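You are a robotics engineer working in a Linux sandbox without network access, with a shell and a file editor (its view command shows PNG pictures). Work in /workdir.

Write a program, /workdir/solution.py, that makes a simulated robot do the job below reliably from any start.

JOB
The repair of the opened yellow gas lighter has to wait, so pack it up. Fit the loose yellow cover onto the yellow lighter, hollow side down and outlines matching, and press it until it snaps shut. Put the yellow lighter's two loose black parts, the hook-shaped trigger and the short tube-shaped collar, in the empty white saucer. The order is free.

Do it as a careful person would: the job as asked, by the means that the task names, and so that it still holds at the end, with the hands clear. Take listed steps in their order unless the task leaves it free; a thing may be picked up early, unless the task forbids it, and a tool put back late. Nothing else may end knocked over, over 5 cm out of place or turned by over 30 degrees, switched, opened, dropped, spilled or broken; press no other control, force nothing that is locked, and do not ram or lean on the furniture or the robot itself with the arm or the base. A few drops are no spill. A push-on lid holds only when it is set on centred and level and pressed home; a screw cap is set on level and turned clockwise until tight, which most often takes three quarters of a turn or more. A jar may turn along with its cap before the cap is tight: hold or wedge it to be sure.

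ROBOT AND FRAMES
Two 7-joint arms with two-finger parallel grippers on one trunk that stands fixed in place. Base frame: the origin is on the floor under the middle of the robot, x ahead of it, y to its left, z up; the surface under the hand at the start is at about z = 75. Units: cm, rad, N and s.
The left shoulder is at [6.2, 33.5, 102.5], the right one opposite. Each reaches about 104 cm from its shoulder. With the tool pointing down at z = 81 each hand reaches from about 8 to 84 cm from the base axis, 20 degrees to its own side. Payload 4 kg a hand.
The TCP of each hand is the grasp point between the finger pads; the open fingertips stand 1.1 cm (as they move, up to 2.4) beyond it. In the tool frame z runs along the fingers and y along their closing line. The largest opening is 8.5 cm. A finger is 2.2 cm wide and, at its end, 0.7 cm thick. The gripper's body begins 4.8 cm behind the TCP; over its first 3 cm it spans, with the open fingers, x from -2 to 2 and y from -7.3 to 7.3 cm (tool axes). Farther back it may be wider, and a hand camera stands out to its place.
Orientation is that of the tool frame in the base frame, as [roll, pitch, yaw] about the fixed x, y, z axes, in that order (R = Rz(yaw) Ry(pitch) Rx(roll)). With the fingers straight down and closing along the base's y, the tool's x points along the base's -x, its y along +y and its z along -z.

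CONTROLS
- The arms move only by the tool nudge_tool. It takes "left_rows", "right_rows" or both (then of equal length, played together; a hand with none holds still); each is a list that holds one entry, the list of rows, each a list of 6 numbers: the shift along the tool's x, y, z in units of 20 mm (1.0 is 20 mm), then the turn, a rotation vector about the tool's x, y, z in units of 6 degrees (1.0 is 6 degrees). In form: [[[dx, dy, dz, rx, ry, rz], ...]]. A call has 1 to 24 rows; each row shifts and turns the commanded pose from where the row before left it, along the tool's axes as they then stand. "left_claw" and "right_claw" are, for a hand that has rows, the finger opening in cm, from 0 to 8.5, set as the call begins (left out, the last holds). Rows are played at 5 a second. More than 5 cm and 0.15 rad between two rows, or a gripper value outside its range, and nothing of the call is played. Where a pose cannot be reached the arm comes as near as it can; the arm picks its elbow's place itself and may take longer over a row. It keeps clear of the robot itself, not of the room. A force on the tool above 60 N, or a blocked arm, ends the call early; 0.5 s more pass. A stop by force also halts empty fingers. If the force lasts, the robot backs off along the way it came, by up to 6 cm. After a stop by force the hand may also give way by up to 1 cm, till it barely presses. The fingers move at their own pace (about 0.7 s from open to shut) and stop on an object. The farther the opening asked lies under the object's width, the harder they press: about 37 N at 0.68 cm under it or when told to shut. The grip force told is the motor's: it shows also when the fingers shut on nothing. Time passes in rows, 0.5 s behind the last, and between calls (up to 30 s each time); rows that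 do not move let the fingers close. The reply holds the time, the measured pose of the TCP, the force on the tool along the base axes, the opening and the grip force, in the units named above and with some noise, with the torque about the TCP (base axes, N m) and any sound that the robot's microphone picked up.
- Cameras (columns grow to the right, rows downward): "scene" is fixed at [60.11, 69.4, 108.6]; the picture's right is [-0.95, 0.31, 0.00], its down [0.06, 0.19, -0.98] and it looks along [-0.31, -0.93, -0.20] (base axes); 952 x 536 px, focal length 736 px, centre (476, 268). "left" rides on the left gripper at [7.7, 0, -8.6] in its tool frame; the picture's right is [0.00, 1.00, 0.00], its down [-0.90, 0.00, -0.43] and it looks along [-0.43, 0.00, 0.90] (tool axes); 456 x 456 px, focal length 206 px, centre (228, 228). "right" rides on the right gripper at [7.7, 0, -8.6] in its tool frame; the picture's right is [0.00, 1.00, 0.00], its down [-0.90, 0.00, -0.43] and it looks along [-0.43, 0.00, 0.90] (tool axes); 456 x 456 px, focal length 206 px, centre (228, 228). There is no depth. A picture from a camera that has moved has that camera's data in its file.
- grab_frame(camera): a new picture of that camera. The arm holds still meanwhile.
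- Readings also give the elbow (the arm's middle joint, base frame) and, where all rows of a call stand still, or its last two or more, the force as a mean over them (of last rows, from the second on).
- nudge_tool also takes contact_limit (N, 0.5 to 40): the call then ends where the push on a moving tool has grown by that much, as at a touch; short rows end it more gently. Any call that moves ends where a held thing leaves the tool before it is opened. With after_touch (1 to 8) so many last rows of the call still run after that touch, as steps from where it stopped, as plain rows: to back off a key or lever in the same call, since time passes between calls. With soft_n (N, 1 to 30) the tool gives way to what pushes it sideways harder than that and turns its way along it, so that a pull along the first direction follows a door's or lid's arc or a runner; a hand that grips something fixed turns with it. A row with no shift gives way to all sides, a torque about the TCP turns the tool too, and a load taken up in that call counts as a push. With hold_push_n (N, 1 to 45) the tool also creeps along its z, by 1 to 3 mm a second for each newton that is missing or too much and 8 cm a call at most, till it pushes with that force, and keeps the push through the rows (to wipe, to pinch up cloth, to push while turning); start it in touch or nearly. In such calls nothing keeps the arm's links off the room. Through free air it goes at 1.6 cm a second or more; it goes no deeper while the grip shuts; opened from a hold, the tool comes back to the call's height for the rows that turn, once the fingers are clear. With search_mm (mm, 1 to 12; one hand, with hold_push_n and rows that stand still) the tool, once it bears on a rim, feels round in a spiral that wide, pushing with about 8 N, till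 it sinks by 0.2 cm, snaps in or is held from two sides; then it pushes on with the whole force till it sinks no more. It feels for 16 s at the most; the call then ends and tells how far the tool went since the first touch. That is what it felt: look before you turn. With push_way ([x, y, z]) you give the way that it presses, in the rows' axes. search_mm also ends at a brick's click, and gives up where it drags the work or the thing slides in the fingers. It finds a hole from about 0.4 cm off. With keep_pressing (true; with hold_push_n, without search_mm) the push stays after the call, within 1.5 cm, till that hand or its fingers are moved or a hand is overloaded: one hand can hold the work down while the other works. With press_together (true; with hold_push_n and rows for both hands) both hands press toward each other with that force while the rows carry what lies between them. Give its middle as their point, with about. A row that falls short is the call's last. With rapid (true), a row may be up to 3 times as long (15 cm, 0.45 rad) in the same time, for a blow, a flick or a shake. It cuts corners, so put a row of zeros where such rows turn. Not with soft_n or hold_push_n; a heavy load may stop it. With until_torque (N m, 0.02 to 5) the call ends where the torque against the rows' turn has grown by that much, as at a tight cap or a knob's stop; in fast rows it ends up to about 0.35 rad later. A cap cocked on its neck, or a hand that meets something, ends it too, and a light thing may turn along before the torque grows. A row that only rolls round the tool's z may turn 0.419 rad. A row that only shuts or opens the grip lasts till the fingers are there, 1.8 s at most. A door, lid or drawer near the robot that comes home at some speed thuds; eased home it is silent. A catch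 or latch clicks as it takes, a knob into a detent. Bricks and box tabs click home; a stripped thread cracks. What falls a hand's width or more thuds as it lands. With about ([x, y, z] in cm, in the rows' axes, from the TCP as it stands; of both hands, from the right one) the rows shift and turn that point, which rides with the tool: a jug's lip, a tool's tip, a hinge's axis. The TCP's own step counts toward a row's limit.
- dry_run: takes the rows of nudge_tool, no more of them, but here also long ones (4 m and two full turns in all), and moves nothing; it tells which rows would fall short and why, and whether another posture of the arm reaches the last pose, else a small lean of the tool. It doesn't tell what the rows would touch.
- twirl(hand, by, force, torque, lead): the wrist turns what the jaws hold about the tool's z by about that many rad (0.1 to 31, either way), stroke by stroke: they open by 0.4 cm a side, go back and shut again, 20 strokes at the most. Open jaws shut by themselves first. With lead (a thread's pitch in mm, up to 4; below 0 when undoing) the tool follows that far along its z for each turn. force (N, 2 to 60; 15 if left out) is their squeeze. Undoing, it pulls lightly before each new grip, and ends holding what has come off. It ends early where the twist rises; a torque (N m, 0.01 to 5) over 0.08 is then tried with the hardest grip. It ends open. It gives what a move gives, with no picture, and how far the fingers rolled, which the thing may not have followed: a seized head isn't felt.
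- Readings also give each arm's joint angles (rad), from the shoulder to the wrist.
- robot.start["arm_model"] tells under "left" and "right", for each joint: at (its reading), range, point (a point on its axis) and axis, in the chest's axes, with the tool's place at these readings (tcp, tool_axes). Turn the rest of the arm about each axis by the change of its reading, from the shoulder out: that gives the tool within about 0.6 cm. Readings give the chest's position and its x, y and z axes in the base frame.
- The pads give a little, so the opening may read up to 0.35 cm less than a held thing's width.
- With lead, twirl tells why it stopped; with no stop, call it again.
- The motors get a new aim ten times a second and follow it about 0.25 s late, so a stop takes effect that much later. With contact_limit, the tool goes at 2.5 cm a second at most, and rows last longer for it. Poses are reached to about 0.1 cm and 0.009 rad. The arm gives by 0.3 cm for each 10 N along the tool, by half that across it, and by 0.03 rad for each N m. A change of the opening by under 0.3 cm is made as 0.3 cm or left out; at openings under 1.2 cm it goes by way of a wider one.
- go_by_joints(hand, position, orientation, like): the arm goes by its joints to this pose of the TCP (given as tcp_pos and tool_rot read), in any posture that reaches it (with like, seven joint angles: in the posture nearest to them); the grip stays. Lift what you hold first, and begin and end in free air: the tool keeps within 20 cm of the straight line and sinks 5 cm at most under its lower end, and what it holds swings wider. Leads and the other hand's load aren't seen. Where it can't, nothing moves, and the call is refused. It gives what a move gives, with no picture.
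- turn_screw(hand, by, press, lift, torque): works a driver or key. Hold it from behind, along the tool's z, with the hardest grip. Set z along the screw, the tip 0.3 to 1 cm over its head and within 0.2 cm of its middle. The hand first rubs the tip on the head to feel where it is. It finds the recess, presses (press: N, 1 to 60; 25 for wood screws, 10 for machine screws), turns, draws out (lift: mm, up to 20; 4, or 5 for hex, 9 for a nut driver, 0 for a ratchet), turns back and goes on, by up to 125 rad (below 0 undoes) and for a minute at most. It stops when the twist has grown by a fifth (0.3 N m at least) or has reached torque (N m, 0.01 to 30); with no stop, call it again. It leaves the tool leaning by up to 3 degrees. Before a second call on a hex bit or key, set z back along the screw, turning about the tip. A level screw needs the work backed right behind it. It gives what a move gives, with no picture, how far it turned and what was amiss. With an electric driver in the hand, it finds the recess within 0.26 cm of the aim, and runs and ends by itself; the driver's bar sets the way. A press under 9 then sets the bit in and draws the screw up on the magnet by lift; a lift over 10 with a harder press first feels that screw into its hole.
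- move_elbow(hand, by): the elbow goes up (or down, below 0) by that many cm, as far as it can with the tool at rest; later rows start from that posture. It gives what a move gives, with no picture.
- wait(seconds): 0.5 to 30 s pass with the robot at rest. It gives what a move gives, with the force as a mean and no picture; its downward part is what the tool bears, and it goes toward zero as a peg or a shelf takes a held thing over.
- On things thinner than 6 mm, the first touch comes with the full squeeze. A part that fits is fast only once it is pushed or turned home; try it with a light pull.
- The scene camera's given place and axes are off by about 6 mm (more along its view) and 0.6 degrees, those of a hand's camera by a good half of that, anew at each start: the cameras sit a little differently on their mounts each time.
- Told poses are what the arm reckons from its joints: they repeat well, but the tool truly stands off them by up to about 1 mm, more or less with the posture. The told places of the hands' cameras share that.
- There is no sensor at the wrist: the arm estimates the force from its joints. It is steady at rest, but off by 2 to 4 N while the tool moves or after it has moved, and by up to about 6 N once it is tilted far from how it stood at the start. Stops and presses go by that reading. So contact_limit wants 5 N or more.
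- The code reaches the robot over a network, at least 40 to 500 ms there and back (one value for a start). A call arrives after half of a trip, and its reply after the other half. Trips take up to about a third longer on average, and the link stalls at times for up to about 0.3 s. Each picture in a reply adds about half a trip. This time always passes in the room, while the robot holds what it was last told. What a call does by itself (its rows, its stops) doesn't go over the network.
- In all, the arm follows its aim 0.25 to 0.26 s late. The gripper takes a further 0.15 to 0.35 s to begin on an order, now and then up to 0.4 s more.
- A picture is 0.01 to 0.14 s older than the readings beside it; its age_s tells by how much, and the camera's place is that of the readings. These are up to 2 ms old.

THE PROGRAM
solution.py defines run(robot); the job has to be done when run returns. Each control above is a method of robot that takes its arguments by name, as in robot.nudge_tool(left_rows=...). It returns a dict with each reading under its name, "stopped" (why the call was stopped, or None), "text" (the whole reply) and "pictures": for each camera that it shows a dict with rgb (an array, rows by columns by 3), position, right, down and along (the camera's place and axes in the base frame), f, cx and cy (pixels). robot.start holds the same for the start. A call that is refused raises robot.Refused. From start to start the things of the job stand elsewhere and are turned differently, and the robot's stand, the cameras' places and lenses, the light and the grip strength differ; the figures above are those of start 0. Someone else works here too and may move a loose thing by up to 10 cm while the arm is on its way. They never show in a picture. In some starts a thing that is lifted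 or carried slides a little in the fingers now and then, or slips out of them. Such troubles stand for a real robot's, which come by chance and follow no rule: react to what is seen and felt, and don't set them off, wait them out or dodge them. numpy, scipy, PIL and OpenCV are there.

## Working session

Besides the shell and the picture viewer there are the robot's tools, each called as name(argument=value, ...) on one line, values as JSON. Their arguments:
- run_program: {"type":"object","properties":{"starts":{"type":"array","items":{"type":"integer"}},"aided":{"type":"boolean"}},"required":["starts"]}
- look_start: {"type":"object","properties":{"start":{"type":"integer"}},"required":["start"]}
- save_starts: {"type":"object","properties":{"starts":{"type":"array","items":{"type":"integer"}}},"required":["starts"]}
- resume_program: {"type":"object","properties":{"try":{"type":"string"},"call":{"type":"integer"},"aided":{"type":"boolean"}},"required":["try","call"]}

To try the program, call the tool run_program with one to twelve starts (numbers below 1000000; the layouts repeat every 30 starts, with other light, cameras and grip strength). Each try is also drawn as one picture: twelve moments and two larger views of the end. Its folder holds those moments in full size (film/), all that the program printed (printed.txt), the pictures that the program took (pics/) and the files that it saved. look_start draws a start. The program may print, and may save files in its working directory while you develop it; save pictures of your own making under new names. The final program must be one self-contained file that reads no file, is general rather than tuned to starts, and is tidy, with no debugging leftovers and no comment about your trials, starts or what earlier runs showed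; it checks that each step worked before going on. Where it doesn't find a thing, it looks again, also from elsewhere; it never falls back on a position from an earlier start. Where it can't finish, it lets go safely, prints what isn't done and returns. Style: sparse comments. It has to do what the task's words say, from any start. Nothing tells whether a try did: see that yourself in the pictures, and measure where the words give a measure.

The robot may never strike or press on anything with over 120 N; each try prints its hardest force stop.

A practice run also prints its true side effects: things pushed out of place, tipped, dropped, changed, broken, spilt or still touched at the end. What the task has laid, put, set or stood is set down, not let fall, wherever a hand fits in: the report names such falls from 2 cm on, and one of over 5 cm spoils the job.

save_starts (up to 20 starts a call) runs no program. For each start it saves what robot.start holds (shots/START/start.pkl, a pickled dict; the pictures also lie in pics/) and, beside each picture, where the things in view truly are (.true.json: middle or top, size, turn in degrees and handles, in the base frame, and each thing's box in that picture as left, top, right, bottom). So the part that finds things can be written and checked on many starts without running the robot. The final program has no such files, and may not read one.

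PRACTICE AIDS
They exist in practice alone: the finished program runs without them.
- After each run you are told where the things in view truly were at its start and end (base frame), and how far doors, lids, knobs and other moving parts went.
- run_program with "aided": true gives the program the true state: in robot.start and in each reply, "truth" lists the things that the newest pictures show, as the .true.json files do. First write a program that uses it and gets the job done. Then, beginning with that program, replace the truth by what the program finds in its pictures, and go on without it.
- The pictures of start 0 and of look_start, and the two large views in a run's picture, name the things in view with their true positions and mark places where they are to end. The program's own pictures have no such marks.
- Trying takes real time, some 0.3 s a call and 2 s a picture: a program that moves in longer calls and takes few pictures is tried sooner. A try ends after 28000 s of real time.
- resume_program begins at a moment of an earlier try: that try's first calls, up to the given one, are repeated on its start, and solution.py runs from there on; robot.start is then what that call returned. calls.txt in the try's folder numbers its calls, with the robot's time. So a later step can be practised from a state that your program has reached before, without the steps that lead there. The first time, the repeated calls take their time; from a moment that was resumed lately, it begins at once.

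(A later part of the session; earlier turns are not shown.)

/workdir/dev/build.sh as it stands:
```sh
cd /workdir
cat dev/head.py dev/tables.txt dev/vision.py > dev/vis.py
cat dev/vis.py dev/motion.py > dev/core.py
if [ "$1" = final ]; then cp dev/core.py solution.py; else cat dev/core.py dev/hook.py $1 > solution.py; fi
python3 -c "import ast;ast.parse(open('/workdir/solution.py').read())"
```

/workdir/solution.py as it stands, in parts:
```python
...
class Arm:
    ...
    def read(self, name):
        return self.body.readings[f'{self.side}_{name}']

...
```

```bash
cd /workdir; python3 dev/sum.py 021; ls runs/021_start1; cat runs/021_start1/trace.txt | cut -c1-230 | head -190
```

```text
0 CL gap0.13 p22 SNAP [] trR [t] coR [ct] pics 27
1 CL !SLIP !noseat CL!MISS CL!MISS PULL CL gap0.16 p22 SNAP [] trR [t] coR [ct] pics 41
3 CL gap0.19 p22 SNAP [] trL [t] coL [ct] pics 27
4 CL gap0.12 p22 SNAP [] trR [t] coR [ct] pics 27
8 CL gap0.19 p22 SNAP [] trR [t] coR [ct] pics 27
11 CL gap0.21 p22 SNAP [] trR [t] coR [ct] pics 27
12 CL gap0.16 p22 SNAP [] x trR [t] coR [ct] pics 29
16 CL gap0.25 p22 SNAP [] trR [t] coR [ct] pics 27
28 CL gap0.23 p22 SNAP [] trR!MISS [] trR [t] coR [ct] pics 30
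calls.txt
film
film.png
log.pkl
pics
printed.txt
solution.py
trace.txt
go (right <45.10 -30.38 104.05 y179.9 l-0.0,-0.1>)  -> True t1 z104.05 o8.53 g0 F[0.0, 0.0, 0.0]   
go (right <32.00 -48.00 103.00 y0.0 l0.0,0.0>)  -> True t8 z103.08 o8.53 g0 F[-0.9, 2.2, 1.9]   
go (left <38.00 14.00 103.00 y0.0 l0.0,0.0> 8.50 4.00)  -> True t14 z103.04 o8.53 g0 F[-0.7, 1.0, -0.9]   
look 0 <37.97 14.17 103.08 y-0.2 l-0.3,-0.0>
go (left <38.00 22.00 103.00 y0.0 l0.0,0.0> 8.50 4.00)  -> True t15 z102.94 o8.53 g0 F[-1.0, -0.7, -1.2]   
look 1 <37.94 21.96 102.99 y0.2 l0.3,-0.1>
go (left <37.94 21.96 102.99 y0.2 l0.3,-0.1>)  -> True t16 z102.94 o8.53 g0 F[-0.9, -0.8, -1.3]   
go (left <32.00 48.00 103.00 y0.0 l0.0,0.0>)  -> True t19 z102.91 o8.53 g0 F[-0.4, 1.1, -0.3]   
go (right <38.00 -24.00 103.00 y0.0 l0.0,0.0> 8.50 4.00)  -> True t21 z103.09 o8.53 g0 F[-0.5, 2.1, 0.1]   
look 2 <38.14 -24.17 103.08 y-0.1 l0.2,-0.1>
go (right <38.00 -16.00 103.00 y0.0 l0.0,0.0> 8.50 4.00)  -> True t23 z102.92 o8.53 g0 F[-0.5, 0.8, 0.4]   
look 3 <37.94 -15.98 103.00 y-0.1 l-0.2,0.1>
go (right <54.00 -8.00 103.00 y0.0 l0.0,-17.2> 8.50 4.00)  -> True t26 z102.97 o8.53 g0 F[-1.4, 0.5, -0.3]   
look 4 <54.02 -7.91 103.00 y0.1 l0.0,-17.0>
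go (right <54.00 -0.00 103.00 y0.0 l0.0,-17.2> 8.50 4.00)  -> True t27 z102.95 o8.53 g0 F[-1.9, 2.1, 0.2]   
look 5 <53.99 0.04 102.95 y0.1 l-0.0,-17.0>
see_shells (#1 lighter [39.22 14.07] 32)  -> ((1.85 <37.10 0.55 75.51 y0.1 l0.1,0.0>)) 
see_shells (#0 lighter [39.22 14.07] 32)  -> ((1.87 <37.15 0.64 75.65 y0.0 l0.1,0.1>)) 
see_shells (#3 lighter [ 39.36 -24.12] 32)  -> ((1.83 <36.94 0.40 75.82 y-0.4 l-0.1,0.1>)) 
see_shells (#2 lighter [ 39.36 -24.12] 32)  -> ((1.78 <36.92 0.46 75.75 y-0.3 l0.0,0.0>)) 
see_shells (#5 lighter [56.63 -7.87] 32)  -> ((1.31 <36.79 0.38 75.37 y0.8 l-0.0,0.1>)) 
see_shells (#4 lighter [56.63 -7.87] 32)  -> ((1.83 <36.82 0.49 75.50 y0.1 l-0.1,0.2>)) 
go (right <53.99 0.04 102.95 y0.1 l-0.0,-17.0>)  -> True t32 z102.97 o8.53 g0 F[-1.9, 1.4, 0.1]   
go (right <32.00 -48.00 103.00 y0.0 l0.0,0.0>)  -> True t36 z102.84 o8.53 g0 F[-1.6, 2.5, 0.0]   
go (left <34.40 3.55 91.00 y-46.7 l0.0,0.0> 8.50 4.00)  -> True t39 z90.93 o8.53 g0 F[0.6, 0.1, -2.0]   
look 6 <34.48 3.48 90.97 y-46.9 l0.1,0.3>
see_shells (#6 lighter [37.15  0.64] 16) {'spread': '(0.80 0.01 0.01)'} -> ((1.84 <37.36 0.85 75.57 y-0.3 l0.0,-0.0>)) 
see_shells (#1 cover [39.22 14.07] 32)  -> ((1.99 <42.15 13.80 74.68 y-90.1 l0.1,-0.0>)) 
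see_shells (#0 cover [39.22 14.07] 32)  -> ((1.99 <42.19 13.80 74.58 y-90.2 l0.1,-0.0>) (0.91 <42.35 12.50 75.02 y-89.6 l0.0,0.0>)) 
see_shells (#3 cover [ 39.36 -24.12] 32)  -> ((1.61 <42.00 13.78 74.82 y-90.1 l0.1,0.0>)) 
see_shells (#2 cover [ 39.36 -24.12] 32)  -> ((1.11 <41.99 13.79 74.82 y-89.9 l-0.1,0.0>)) 
see_shells (#5 cover [56.63 -7.87] 32)  -> ((0.98 <41.88 13.74 74.61 y-90.2 l0.0,-0.0>)) 
see_shells (#4 cover [56.63 -7.87] 32)  -> () 
go (left <38.68 15.72 91.00 y-28.7 l0.0,0.0> 8.50 4.00)  -> True t46 z91.01 o8.53 g0 F[-2.3, 0.4, -1.7]   
look 7 <38.64 15.84 91.04 y-28.7 l-0.3,-0.1>
see_shells (#7 cover [42.19 13.8 ] 16) {'spread': '(0.80 0.10 0.10)'} -> ((1.97 <42.33 14.00 74.68 y-90.2 l0.5,-0.1>) (0.97 <34.15 0.08 74.25 y9.6 l2.1,-22.0>)) 
go (left <42.32 13.58 82.50 y-90.2 l0.0,0.0> 8.50 4.00)  -> True t49 z82.43 o8.53 g0 F[-1.1, 1.4, -1.9]   
look 8 <42.37 13.55 82.45 y-89.8 l0.3,0.1>
see_shells (#8 cover [42.33 14.  ] 12) {'spread': '(0.80 0.10 0.10)'} -> ((1.93 <42.69 14.06 74.67 y-90.2 l0.7,-0.3>)) 
see_cover (#8 [42.33 14.  ] <37.36 0.85 75.57 y-0.3 l0.0,-0.0>)  -> <42.69 14.06 74.67 y-90.2 l0.7,-0.3> 
take_sighting ( <42.69 14.06 74.67 y-90.2 l0.7,-0.3>)  -> None | left  rise0.33
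clearance ( <42.69 13.66 77.25 y-90.2 l0.0,0.0> 4.20 5.60)  -> 0.03 | left  rise0.33
go (left <42.69 13.66 78.85 y-90.2 l0.0,0.0>) {'claw': '5.60'} -> True t51 z78.85 o5.64 g0 F[-1.5, 1.0, -1.0]   lig[43.1, 0.5, 75.7]/0.0/0 cov[42.5, 13.7, 75.5]/-90.0/0
go (left <42.69 13.66 76.05 y-90.2 l0.0,0.0>) {'step': '0.12', 'contact_limit': '5.00'} -> False t56 z76.99 o5.64 g0 F[-0.2, 1.1, 0.1] the force on the tool changed by  lig[43.1, 0.5, 75.7]/0.0/0 cov[42.5, 13.7, 75.5]/-90.0/0
go (left <42.69 13.66 77.23 y-90.2 l0.0,0.0>)  -> True t57 z77.20 o5.64 g0 F[-0.9, 0.4, -0.4]   lig[43.1, 0.5, 75.7]/0.0/0 cov[42.5, 13.7, 75.5]/-90.0/0
set_claw (left 3.30)  -> None t59 z77.23 o4.16 g34 F[-0.4, 0.5, -0.9]   lig[43.1, 0.5, 75.7]/0.0/0 cov[42.6, 13.7, 75.5]/-90.0/0
pick ()  -> True | left  rise0.33
go (left <42.69 13.66 80.30 y-90.2 l0.0,0.0>) {'claw': '0', 'step': '1'} -> True t60 z80.31 o4.16 g34 F[-1.6, 1.3, -0.6]   
go (left <33.79 7.36 80.30 y-0.3 l0.0,0.0>) {'step': '3'} -> True t64 z80.24 o4.08 g31 F[-1.9, 0.1, -1.7]   
look 9 <33.75 7.49 80.33 y-0.4 l0.2,0.2>
see_shells (#9 cover [33.34  7.5 ] 2 78.08)  -> ((1.34 <33.93 7.56 77.96 y-4.2 l0.1,0.1>)) 
held_cover ( #9)  -> <0.19 0.06 -2.37 y-3.7 l0.1,0.0> | left  rise0.33
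see_shells (#9 lighter [37.36  0.85] 12) {'spread': '(0.07 0.01 0.01)'} -> ((1.53 <37.25 0.66 75.94 y-0.0 l-0.0,0.2>)) 
sight_both ()  -> <0.19 0.06 -2.37 y-3.7 l0.1,0.0> | left  rise0.33
go (left <37.08 0.58 79.41 y3.7 l-0.1,0.2>) {'step': '1.50'} -> False t67 z79.39 o1.68 g3 F[-1.2, 3.1, 2.4] the held thing left the tool; th  lig[43.1, 0.4, 75.7]/0.0/0 cov[36.6, 2.7, 76.2]/-4.0/18
lower_cover ( <0.19 0.06 -2.37 y-3.7 l0.1,0.0>)  -> False | left  rise0.33
go (left <36.87 1.09 80.30 y3.3 l0.1,0.2>) {'claw': '0', 'step': '1'} -> True t67 z80.27 o0.00 g28 F[-1.0, 0.8, -0.6]   
set_claw (left 1.20)  -> None t70 z80.27 o1.20 g0 F[-1.4, 0.8, -0.9]   
go (left <36.87 1.09 82.50 y3.3 l0.1,0.2>)  -> True t70 z82.54 o1.20 g0 F[-1.6, 1.3, -1.1]   
go (left <36.86 1.09 82.50 y3.3 l0.0,0.0> 8.50 4.00)  -> True t72 z82.53 o8.53 g0 F[-1.2, 1.4, -1.1]   
look 10 <36.85 1.20 82.55 y3.3 l-0.1,0.2>
see_shells (#10 cover [36.46  1.07] 12) {'spread': '(0.80 0.10 0.10)'} -> ((1.35 <36.24 2.41 75.67 y1.2 l-20.2,0.4>)) 
see_cover (#10 [36.46  1.07] <37.25 0.66 75.94 y-0.0 l-0.0,0.2>)  -> <36.24 2.41 75.69 y1.2 l-20.9,0.0> 
go (left <36.64 3.23 82.50 y1.2 l0.0,0.0> 8.50 4.00)  -> True t74 z82.49 o8.53 g0 F[-0.8, 1.6, -0.3]   
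look 11 <36.57 3.20 82.51 y1.3 l-0.3,-0.2>
see_shells (#11 cover [36.24  2.41] 12) {'spread': '(0.80 0.10 0.10)'} -> ((1.35 <36.27 2.39 75.78 y1.2 l-20.8,-0.2>) (0.92 <37.67 0.46 75.39 y0.5 l-5.1,2.9>)) 
see_cover (#11 [36.24  2.41] <37.25 0.66 75.94 y-0.0 l-0.0,0.2>)  -> <36.27 2.40 75.79 y1.3 l-22.0,-0.6> 
take_sighting ( <36.27 2.40 75.79 y1.3 l-22.0,-0.6>)  -> None | left  rise0.33
clearance ( <36.64 3.25 77.88 y1.3 l-22.0,-0.6> 4.20 5.60)  -> -0.27 | left  rise0.33
go (left <36.64 3.25 79.48 y1.3 l-22.0,-0.6>) {'claw': '5.60'} -> True t77 z79.41 o5.60 g0 F[-1.0, 0.4, -1.3]   lig[43.1, 0.4, 75.7]/1.0/0 cov[36.5, 2.4, 76.2]/1.0/21
go (left <36.64 3.25 77.78 y1.3 l-22.0,-0.6>) {'step': '0.12', 'contact_limit': '5.00'} -> False t80 z78.03 o5.60 g0 F[-0.6, 1.1, -0.8] the force on the tool changed by  lig[43.1, 0.4, 75.7]/1.0/0 cov[36.5, 2.4, 76.2]/1.0/21
go (left <36.64 3.25 78.27 y1.3 l-22.0,-0.6>)  -> True t81 z78.26 o5.60 g0 F[-1.3, 0.7, -2.1]   lig[43.1, 0.4, 75.7]/1.0/0 cov[36.5, 2.4, 76.2]/1.0/21
go (left <36.64 3.25 78.27 y1.3 l-22.0,-0.6>) {'claw': '5.60'} -> True t82 z78.23 o5.60 g0 F[-1.4, 0.8, -2.2]   lig[43.1, 0.4, 75.7]/1.0/0 cov[36.5, 2.4, 76.2]/1.0/21
set_claw (left 6.80)  -> None t84 z78.23 o6.80 g0 F[-1.4, 0.8, -2.3]   lig[43.1, 0.4, 75.7]/1.0/0 cov[36.5, 2.4, 76.2]/1.0/21
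go (left <36.64 3.25 82.50 y1.3 l-22.0,-0.6>)  -> True t85 z82.55 o6.80 g0 F[-0.8, 0.6, -1.8]   
pick ()  -> False | left  rise0.33
go (left <36.64 3.25 82.50 y1.3 l0.0,0.0> 8.50 4.00)  -> True t87 z82.56 o8.53 g0 F[-0.9, 1.2, -0.7]   
look 12 <36.54 3.40 82.57 y1.3 l-0.1,0.1>
see_shells (#12 cover [36.27  2.4 ] 12) {'spread': '(0.80 0.10 0.10)'} -> ((1.34 <36.24 2.39 75.75 y1.1 l-19.8,0.3>)) 
see_cover (#12 [36.27  2.4 ] <37.25 0.66 75.94 y-0.0 l-0.0,0.2>)  -> <36.26 2.40 75.83 y1.3 l-22.3,-0.8> 
take_sighting ( <36.26 2.40 75.83 y1.3 l-22.3,-0.8>)  -> None | left  rise0.33
clearance ( <36.63 3.27 77.92 y1.3 l-22.3,-0.8> 4.20 5.60)  -> -0.25 | left  rise0.33
go (left <36.63 3.27 79.52 y1.3 l-22.3,-0.8>) {'claw': '5.60'} -> True t89 z79.41 o5.60 g0 F[-1.1, 1.6, -1.6]   lig[43.1, 0.4, 75.7]/1.0/0 cov[36.5, 2.4, 76.2]/1.0/21
go (left <36.63 3.27 77.82 y1.3 l-22.3,-0.8>) {'step': '0.12', 'contact_limit': '5.00'} -> False t93 z78.07 o5.60 g0 F[-0.6, 0.8, 0.2] the force on the tool changed by  lig[43.1, 0.4, 75.7]/1.0/0 cov[36.5, 2.4, 76.2]/1.0/21
go (left <36.63 3.27 78.31 y1.3 l-22.3,-0.8>)  -> True t94 z78.31 o5.60 g0 F[0.2, 1.0, -0.2]   lig[43.1, 0.4, 75.7]/1.0/0 cov[36.5, 2.4, 76.2]/1.0/21
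go (left <36.63 3.27 78.31 y1.3 l-22.3,-0.8>) {'claw': '5.60'} -> True t95 z78.33 o5.60 g0 F[-0.1, 1.2, -0.3]   lig[43.1, 0.4, 75.7]/1.0/0 cov[36.5, 2.4, 76.2]/1.0/21
set_claw (left 6.80)  -> None t97 z78.32 o6.80 g0 F[0.0, 1.2, -0.1]   lig[43.1, 0.4, 75.7]/1.0/0 cov[36.5, 2.4, 76.2]/1.0/21
go (left <36.63 3.27 82.50 y1.3 l-22.3,-0.8>)  -> True t98 z82.53 o6.80 g0 F[-0.5, 0.6, -0.8]   
pick ()  -> False | left  rise0.33
go (left <36.63 3.27 82.50 y1.3 l0.0,0.0> 8.50 4.00)  -> True t99 z82.52 o8.53 g0 F[-2.0, -0.4, -0.5]   
look 13 <36.58 3.39 82.54 y1.4 l-0.3,0.1>
see_shells (#13 cover [36.26  2.4 ] 12) {'spread': '(0.80 0.10 0.10)'} -> ((1.32 <36.26 2.43 75.74 y1.2 l-20.1,0.2>) (0.92 <37.72 0.50 75.40 y0.4 l-4.6,3.4>)) 
see_cover (#13 [36.26  2.4 ] <37.25 0.66 75.94 y-0.0 l-0.0,0.2>)  -> <36.29 2.44 75.83 y1.3 l-22.3,-0.8> 
take_sighting ( <36.29 2.44 75.83 y1.3 l-22.3,-0.8>)  -> None | left  rise0.33
clearance ( <36.65 3.30 77.91 y1.3 l-22.3,-0.8> 4.20 5.60)  -> -0.25 | left  rise0.33
clearance ( <38.61 1.26 78.77 y5.5 l0.0,0.0> 1.15 2.25)  -> 0.30 | left  rise0.33
clearance ( <38.55 4.40 77.48 y1.3 l0.0,0.0> 0.35 1.45)  -> -0.98 | left  rise0.33
go (left <38.61 1.26 80.77 y5.5 l0.0,0.0>) {'claw': '2.25'} -> True t102 z80.71 o2.28 g0 F[-0.6, 1.4, -1.0]   
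go (left <38.61 1.26 78.62 y5.5 l0.0,0.0>) {'step': '0.12', 'contact_limit': '5.00'} -> True t106 z78.58 o2.28 g0 F[-1.1, 0.8, 0.1]   lig[43.1, 0.4, 75.7]/1.0/0 cov[36.5, 2.4, 76.2]/1.0/21
set_claw (left 0)  -> None t108 z78.58 o1.40 g35 F[-1.4, 1.0, -0.1]   lig[43.1, 0.4, 75.7]/1.0/0 cov[36.5, 2.4, 76.2]/1.0/21
go (left <38.61 1.26 80.30 y5.5 l0.0,0.0>) {'step': '1'} -> True t109 z80.26 o1.40 g35 F[-1.5, 1.2, -1.3]   
go (left <41.36 11.76 80.30 y-85.6 l0.0,0.0>) {'step': '3'} -> True t113 z80.32 o1.40 g35 F[-0.5, 0.5, -0.6]   
go (left <41.36 11.76 76.00 y-85.6 l0.0,0.0>) {'step': '0.20', 'contact_limit': '5.00'} -> False t117 z77.42 o1.16 g34 F[-0.8, 1.0, 0.6] the force on the tool changed by  lig[43.1, 0.4, 75.7]/1.0/0 cov[42.8, 13.7, 76.1]/-90.0/9
set_claw (left 2.36)  -> None t119 z77.42 o2.40 g0 F[-0.6, 1.0, 0.3]   lig[43.1, 0.4, 75.7]/1.0/0 cov[42.7, 13.6, 75.5]/-90.0/0
go (left <41.45 11.64 82.50 y-85.5 l0.0,-0.2>)  -> True t120 z82.57 o2.40 g0 F[-0.2, -0.3, -1.0]   
pull_clear ( <38.61 1.26 78.77 y5.5 l0.0,0.0> <2.30 -1.33 2.42 y4.6 l0.0,0.0> 1.15)  -> None | left  rise0.33
go (left <42.79 13.54 82.50 y-90.1 l0.0,0.0> 8.50 4.00)  -> True t121 z82.52 o8.53 g0 F[-0.3, 0.2, -1.0]   
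look 14 <42.88 13.56 82.55 y-90.5 l0.2,0.3>
see_shells (#14 cover [42.79 13.94] 12) {'spread': '(0.80 0.10 0.10)'} -> ((1.94 <42.90 14.02 75.03 y-90.2 l0.5,-0.7>) (0.90 <42.99 12.58 75.17 y-90.0 l8.0,9.4>)) 
see_cover (#14 [42.79 13.94] <37.25 0.66 75.94 y-0.0 l-0.0,0.2>)  -> <42.90 14.02 75.03 y-90.2 l0.5,-0.7> 
take_sighting ( <42.90 14.02 75.03 y-90.2 l0.5,-0.7>)  -> None | left  rise0.31
clearance ( <42.90 13.62 77.25 y-90.2 l0.0,0.0> 4.20 5.60)  -> 0.03 | left  rise0.31
go (left <42.90 13.62 78.85 y-90.2 l0.0,0.0>) {'claw': '5.60'} -> True t123 z78.81 o5.60 g0 F[-1.3, 0.2, -1.6]   lig[43.1, 0.4, 75.7]/1.0/0 cov[42.7, 13.6, 75.5]/-90.0/0
go (left <42.90 13.62 76.05 y-90.2 l0.0,0.0>) {'step': '0.12', 'contact_limit': '5.00'} -> False t127 z76.98 o5.60 g0 F[-0.4, 0.7, 0.7] the force on the tool changed by  lig[43.1, 0.4, 75.7]/1.0/0 cov[42.7, 13.6, 75.5]/-90.0/0
go (left <42.90 13.62 77.22 y-90.2 l0.0,0.0>)  -> True t128 z77.19 o5.60 g0 F[-1.0, 0.3, -0.3]   lig[43.1, 0.4, 75.7]/1.0/0 cov[42.7, 13.6, 75.5]/-90.0/0
set_claw (left 3.30)  -> None t130 z77.24 o4.16 g34 F[-1.0, 0.6, -0.2]   lig[43.1, 0.4, 75.7]/1.0/0 cov[42.7, 13.6, 75.5]/-90.0/0
pick ()  -> True | left  rise0.31
go (left <42.90 13.62 80.30 y-90.2 l0.0,0.0>) {'claw': '0', 'step': '1'} -> True t132 z80.31 o4.16 g34 F[-1.3, 0.4, -0.8]   
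go (left <33.66 7.16 80.30 y-0.0 l0.0,0.0>) {'step': '3'} -> True t135 z80.31 o4.16 g34 F[-1.1, 0.1, -1.0]   
look 15 <33.60 7.26 80.37 y-0.2 l-0.1,-0.1>
see_shells (#15 cover [33.2   7.26] 2 78.12)  -> ((1.30 <33.31 7.27 78.17 y-0.7 l0.1,0.1>)) 
held_cover ( #15)  -> <-0.30 0.01 -2.20 y-0.4 l0.2,0.2> | left  rise0.31
see_shells (#15 lighter [37.25  0.66] 12) {'spread': '(0.07 0.01 0.01)'} -> ((1.55 <37.19 0.46 75.93 y1.1 l0.1,0.2>)) 
sight_both ()  -> <-0.30 0.01 -2.20 y-0.4 l0.2,0.2> | left  rise0.31
go (left <37.48 0.47 79.23 y1.6 l-0.1,0.0>) {'step': '1.50'} -> True t138 z79.13 o4.16 g34 F[-1.1, 0.1, -2.1]   lig[43.1, 0.4, 75.7]/1.0/0 cov[37.4, 0.3, 77.3]/2.0/0
look 16 <37.50 0.47 79.19 y1.9 l-0.4,0.2>
go (left <37.48 0.47 78.83 y1.6 l-0.1,0.0>)  -> True t139 z78.78 o4.16 g34 F[-0.7, 0.5, -2.2]   lig[43.1, 0.4, 75.7]/1.0/0 cov[37.4, 0.3, 77.0]/2.0/0
go (left <37.48 0.47 77.63 y1.6 l-0.1,0.0>) {'step': '0.08', 'contact_limit': '5.00'} -> False t142 z78.29 o4.16 g34 F[-0.4, 1.2, 0.3] the force on the tool changed by  lig[43.1, 0.4, 75.8]/1.0/0 cov[37.4, 0.3, 76.5]/1.0/0
lower_cover ( <-0.30 0.01 -2.20 y-0.4 l0.2,0.2>)  -> True | left  rise0.31
go (left <37.52 0.33 76.79 y1.3 l0.2,0.0>) {'step': '0.10', 'contact_limit': '22'} -> False t146 z78.14 o4.16 g34 F[-0.6, 0.9, 0.2] the force on the tool changed by snap lig[43.1, 0.3, 75.7]/1.0/0 cov[37.5, 0.2, 76.4]/1.0/0
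set_claw (left 5.36)  -> None t148 z78.13 o5.32 g0 F[-0.8, 1.0, -0.9]   lig[43.0, 0.3, 75.7]/1.0/0 cov[37.4, 0.3, 76.4]/1.0/0
go (left <37.58 0.30 82.50 y1.5 l-0.1,-0.4>)  -> True t149 z82.53 o5.32 g0 F[-0.9, 0.9, -1.4]   
go (left <34.45 3.38 85.00 y-46.8 l0.0,0.0> 8.50 4.00)  -> True t151 z85.04 o8.53 g0 F[-0.7, -0.5, -1.3]   
look 17 <34.53 3.52 85.08 y-46.8 l0.5,0.4>
see_shells (#17 cover [37.19  0.46] 12 75.93)  -> ((1.89 <37.34 0.63 75.92 y0.5 l0.0,0.2>)) 
see_shells (#17 lighter [37.19  0.46] 12 75.93)  -> () 
check ()  -> True | left  rise0.31
go (left <35.00 23.00 105.00 y34.4 l0.0,0.0> 8.50 4.00)  -> True t154 z104.92 o8.53 g0 F[-1.3, 1.4, -0.5]   
look 18 <34.86 23.07 104.91 y34.5 l-0.1,-0.2>
go (left <35.00 31.00 105.00 y34.4 l0.0,0.0> 8.50 4.00)  -> True t156 z105.00 o8.53 g0 F[-0.4, 0.9, -1.2]   
look 19 <34.96 30.97 105.02 y34.2 l0.0,0.3>
go (left <34.96 30.97 105.02 y34.2 l0.0,0.3>)  -> True t157 z104.97 o8.53 g0 F[-1.0, 1.0, -1.3]   
go (left <32.00 48.00 103.00 y0.0 l0.0,0.0>)  -> True t159 z102.87 o8.53 g0 F[-1.1, 0.2, -0.2]   
go (right <35.00 -15.00 105.00 y34.4 l0.0,0.0> 8.50 4.00)  -> True t162 z104.81 o8.53 g0 F[-1.3, 1.1, 1.1]   
look 20 <34.83 -15.05 104.81 y34.5 l0.1,-0.4>
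go (right <35.00 -7.00 105.00 y34.4 l0.0,0.0> 8.50 4.00)  -> True t163 z105.02 o8.53 g0 F[-1.0, 0.3, 0.3]   
look 21 <35.10 -7.00 105.02 y34.4 l-0.1,0.2>
go (right <51.00 1.00 105.00 y35.6 l0.0,-17.2> 8.50 4.00)  -> True t165 z105.02 o8.53 g0 F[-1.4, 1.9, 0.4]   
look 22 <50.95 1.00 105.01 y35.5 l-0.1,-17.1>
go (right <51.00 9.00 105.00 y35.6 l0.0,-17.2> 8.50 4.00)  -> True t166 z104.99 o8.53 g0 F[-1.5, 2.1, 1.5]   
look 23 <50.99 9.03 105.03 y35.6 l-0.0,-17.2>
see_saucers (#19 [35.95 23.71] 32)  -> () 
see_saucers (#18 [35.95 23.71] 32)  -> () 
see_saucers (#21 [ 35.84 -14.33] 32)  -> ((0.84 <39.09 -35.08 77.00 y0.0 l0.0,0.0>)) 
see_saucers (#20 [ 35.84 -14.33] 32)  -> ((0.91 <39.09 -34.93 77.00 y0.0 l0.0,0.0>)) 
see_saucers (#23 [53.36  1.7 ] 32)  -> () 
see_saucers (#22 [53.36  1.7 ] 32)  -> () 
go (right <35.10 -34.76 91.00 y-2.5 l0.0,0.0> 8.50 4.00)  -> True t170 z90.83 o8.53 g0 F[-0.8, 3.8, 1.2]   
look 24 <35.15 -34.82 90.91 y-2.6 l0.4,-0.1>
see_saucers (#24 [ 39.09 -34.93] 12 0.65)  -> ((0.97 <38.94 -34.78 77.00 y0.0 l0.0,0.0>)) 
parts_in_saucer (#24 <38.94 -34.78 77.00 y0.0 l0.0,0.0>)  -> set() 
see_parts (#19 trigger [35.95 23.71] 32)  -> ((0.65 <23.75 23.06 75.40 y-108.0 l0.0,0.0>) (0.47 <68.90 21.41 75.40 y174.0 l0.0,0.0>)) 
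see_parts (#18 trigger [35.95 23.71] 32)  -> ((0.57 <23.75 18.56 75.40 y-108.0 l0.0,0.0>)) 
see_parts (#21 trigger [ 35.84 -14.33] 32)  -> ((0.88 <36.09 -17.38 75.40 y138.0 l0.0,0.0>)) 
see_parts (#20 trigger [ 35.84 -14.33] 32)  -> ((0.84 <36.09 -17.38 75.40 y138.0 l0.0,0.0>)) 
see_parts (#23 trigger [53.36  1.7 ] 32)  -> ((0.89 <36.06 -17.25 75.40 y138.0 l0.0,0.0>) (0.62 <73.11 -12.45 75.40 y-54.0 l0.0,0.0>)) 
see_parts (#22 trigger [53.36  1.7 ] 32)  -> ((0.91 <36.06 -17.25 75.40 y138.0 l0.0,0.0>) (0.62 <73.11 -12.45 75.40 y-54.0 l0.0,0.0>)) 
choose_grip ( trigger <36.06 -17.25 75.40 y138.0 l0.0,0.0>)  -> (right <36.06 -17.25 77.40 y-42.0 l0.0,0.0> 4.60 0) 
go (right <32.54 -19.17 102.00 y28.6 l0.0,0.0> 8.50 4.00)  -> True t179 z101.90 o8.53 g0 F[-0.2, 2.1, 0.8]   
look 25 <32.56 -19.06 101.89 y28.9 l-0.3,-0.1>
see_parts (#25 trigger [ 36.06 -17.25] 10)  -> ((0.82 <35.96 -17.35 75.40 y138.0 l0.0,0.0>) (0.50 <24.41 -11.50 75.40 y24.0 l0.0,0.0>) (0.47 <23.36 -7.30 75.40 y138.0 l0.0,0.0>)) 
choose_grip ( trigger <35.96 -17.35 75.40 y138.0 l0.0,0.0>)  -> (right <35.96 -17.35 77.40 y-42.0 l0.0,0.0> 4.60 0) 
go (right <35.96 -17.35 82.50 y-42.0 l0.0,0.0> 8.50 4.00)  -> True t182 z82.46 o8.53 g0 F[-0.2, 1.0, 2.0]   
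look 26 <35.94 -17.42 82.50 y-42.4 l0.1,-0.2>
confirm_parts (#26 trigger [ 35.96 -17.35])  -> ((<40.36 -12.85 75.40 y144.0 l0.0,0.0>) #) 
choose_grip ( trigger <40.36 -12.85 75.40 y144.0 l0.0,0.0> #)  -> (right <40.36 -12.85 77.40 y-36.0 l0.0,0.0> 4.60 0) 
go (right <40.36 -12.85 82.50 y-36.0 l0.0,0.0> 8.50 4.00)  -> True t184 z82.47 o8.53 g0 F[-1.2, 0.2, 1.9]   
look 27 <40.38 -12.82 82.46 y-36.0 l0.2,0.1>
confirm_parts (#27 trigger [ 40.36 -12.85])  -> ((<42.76 -10.45 75.40 y144.0 l0.0,0.0>) #) 
choose_grip ( trigger <42.76 -10.45 75.40 y144.0 l0.0,0.0> #)  -> (right <42.76 -10.45 77.40 y-36.0 l0.0,0.0> 4.60 0) 
go (right <42.76 -10.45 82.50 y-36.0 l0.0,0.0> 8.50 4.00)  -> True t186 z82.47 o8.53 g0 F[-1.9, 2.8, 0.5]   
look 28 <42.66 -10.49 82.48 y-36.0 l0.2,0.1>
confirm_parts (#28 trigger [ 42.76 -10.45])  -> ((<42.76 -10.55 75.40 y144.0 l0.0,0.0>) #) 
choose_grip ( trigger <42.76 -10.55 75.40 y144.0 l0.0,0.0> #)  -> (right <42.76 -10.55 77.40 y-36.0 l0.0,0.0> 4.60 0) 
find ( trigger)  -> (right <42.76 -10.55 77.40 y-36.0 l0.0,0.0> 4.60 0) 
go (right <42.76 -10.55 82.50 y-36.0 l0.0,0.0>) {'claw': '4.60'} -> True t188 z82.51 o4.64 g0 F[-1.9, 1.9, 0.3]   
go (right <42.76 -10.55 79.16 y-36.0 l0.0,0.0>)  -> True t189 z79.19 o4.64 g0 F[-2.5, 1.5, -0.7]   lig[43.0, 0.3, 75.7]/1.0/0 cov[37.4, 0.3, 76.4]/1.0/0
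go (right <42.76 -10.55 76.36 y-36.0 l0.0,0.0>) {'step': '0.14', 'contact_limit': '5.00'} -> False t193 z77.17 o4.60 g0 F[-1.7, 1.6, 0.3] the force on the tool changed by  lig[43.0, 0.3, 75.7]/1.0/0 cov[37.4, 0.3, 76.4]/1.0/0
go (right <42.76 -10.55 77.46 y-36.0 l0.0,0.0>)  -> True t194 z77.43 o4.64 g0 F[-1.4, 2.0, 1.1]   lig[43.0, 0.3, 75.7]/1.0/0 cov[37.4, 0.3, 76.4]/1.0/0
set_claw (right 0)  -> None t196 z77.46 o2.81 g34 F[-1.2, 1.9, 1.9]   lig[43.0, 0.3, 75.7]/1.0/0 cov[37.4, 0.3, 76.4]/1.0/0
```

View /workdir/runs/021_start1/film.png

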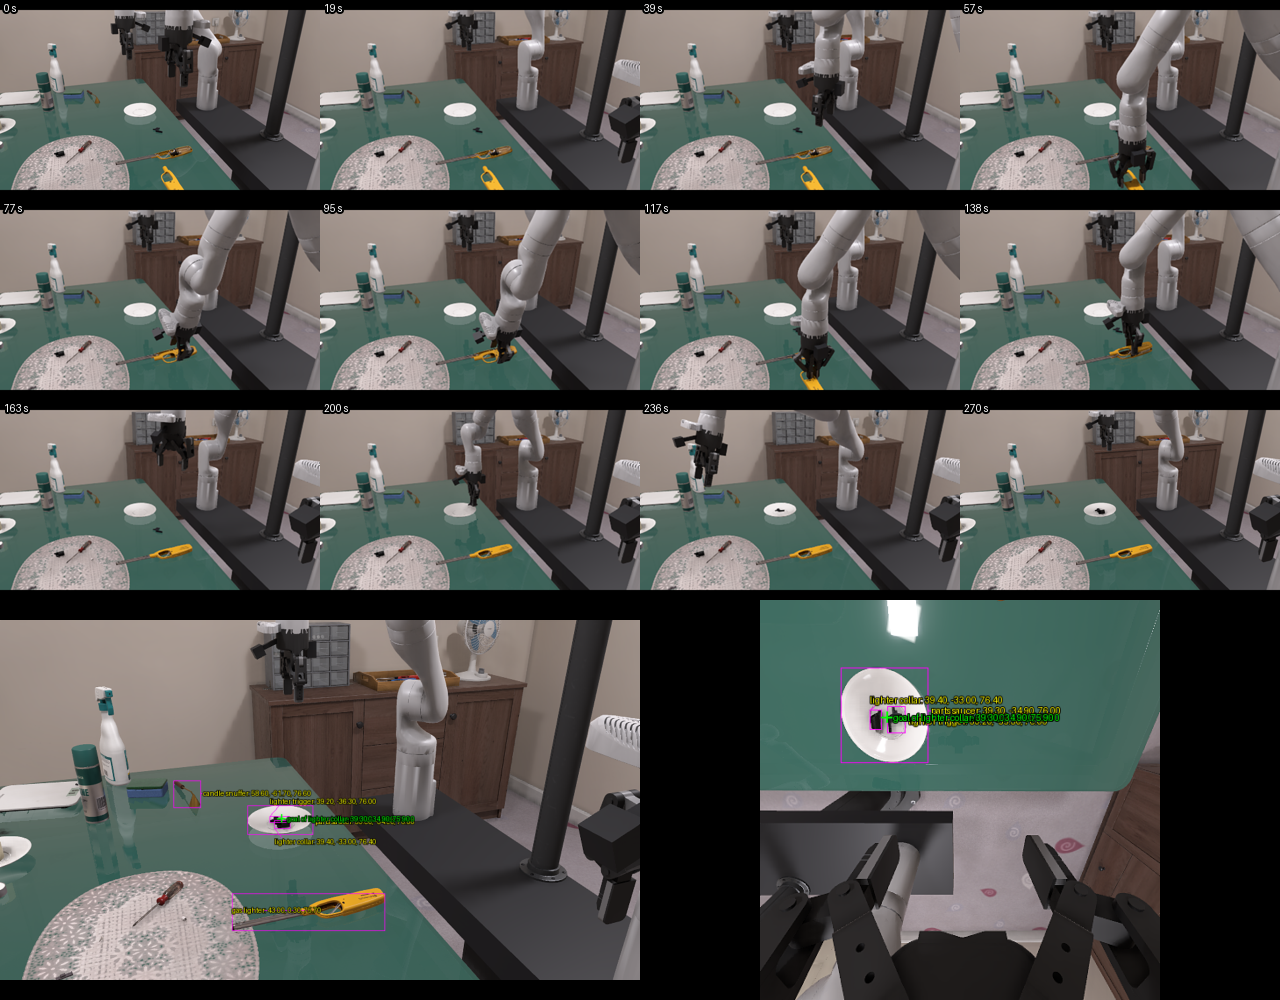

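```bash
cd /workdir; sh dev/build.sh final; python3 - <<'E'
import ast,re,collections
src=open('solution.py').read(); t=ast.parse(src)
defs=set()
for n in ast.walk(t):
    if isinstance(n,(ast.FunctionDef,ast.ClassDef)): defs.add(n.name)
    if isinstance(n,ast.Name) and isinstance(n.ctx,ast.Store): defs.add(n.id)
    if isinstance(n,ast.Attribute) and isinstance(n.ctx,ast.Store): defs.add(n.attr)
    if isinstance(n,ast.alias): defs.add(n.asname or n.name)
loads=collections.Counter()
for n in ast.walk(t):
    if isinstance(n,ast.Name) and isinstance(n.ctx,ast.Load): loads[n.id]+=1
    if isinstance(n,ast.Attribute) and isinstance(n.ctx,ast.Load): loads[n.attr]+=1
print('unused',[d for d in defs if not loads[d]])
for f in ast.walk(t):
    if isinstance(f,ast.FunctionDef):
        used={n.id for n in ast.walk(f) if isinstance(n,ast.Name) and isinstance(n.ctx,ast.Load)}
        st={n.id for n in ast.walk(f) if isinstance(n,ast.Name) and isinstance(n.ctx,ast.Store)}|{a.arg for a in f.args.args}
        u=st-used-{'_','self'}
        if u: print(f.name,u)
E
grep -n "truth\|open(\|pickle\|print" solution.py; wc -l solution.py; md5sum solution.py
```

```text
unused ['_', '__init__']
298:def is_open(view, frame):
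315:            if share > 0.4 and is_open(view, fitted) == (name == 'lighter'):
327:    if is_open(view, lighter) or (cover is not None and distance(cover, lighter) > 5):
333:    return cover if share > 0.3 and not is_open(view, cover) else None
972:        print(f'The robot refused a move: {refusal}')
978:        print("Not done: the cover isn't snapped onto the lighter.")
980:        print(f"Not done: the {name} isn't in the saucer.")
980 solution.py
890b0b3004ff9cacdd3d2c79c5ac3529  solution.py
```

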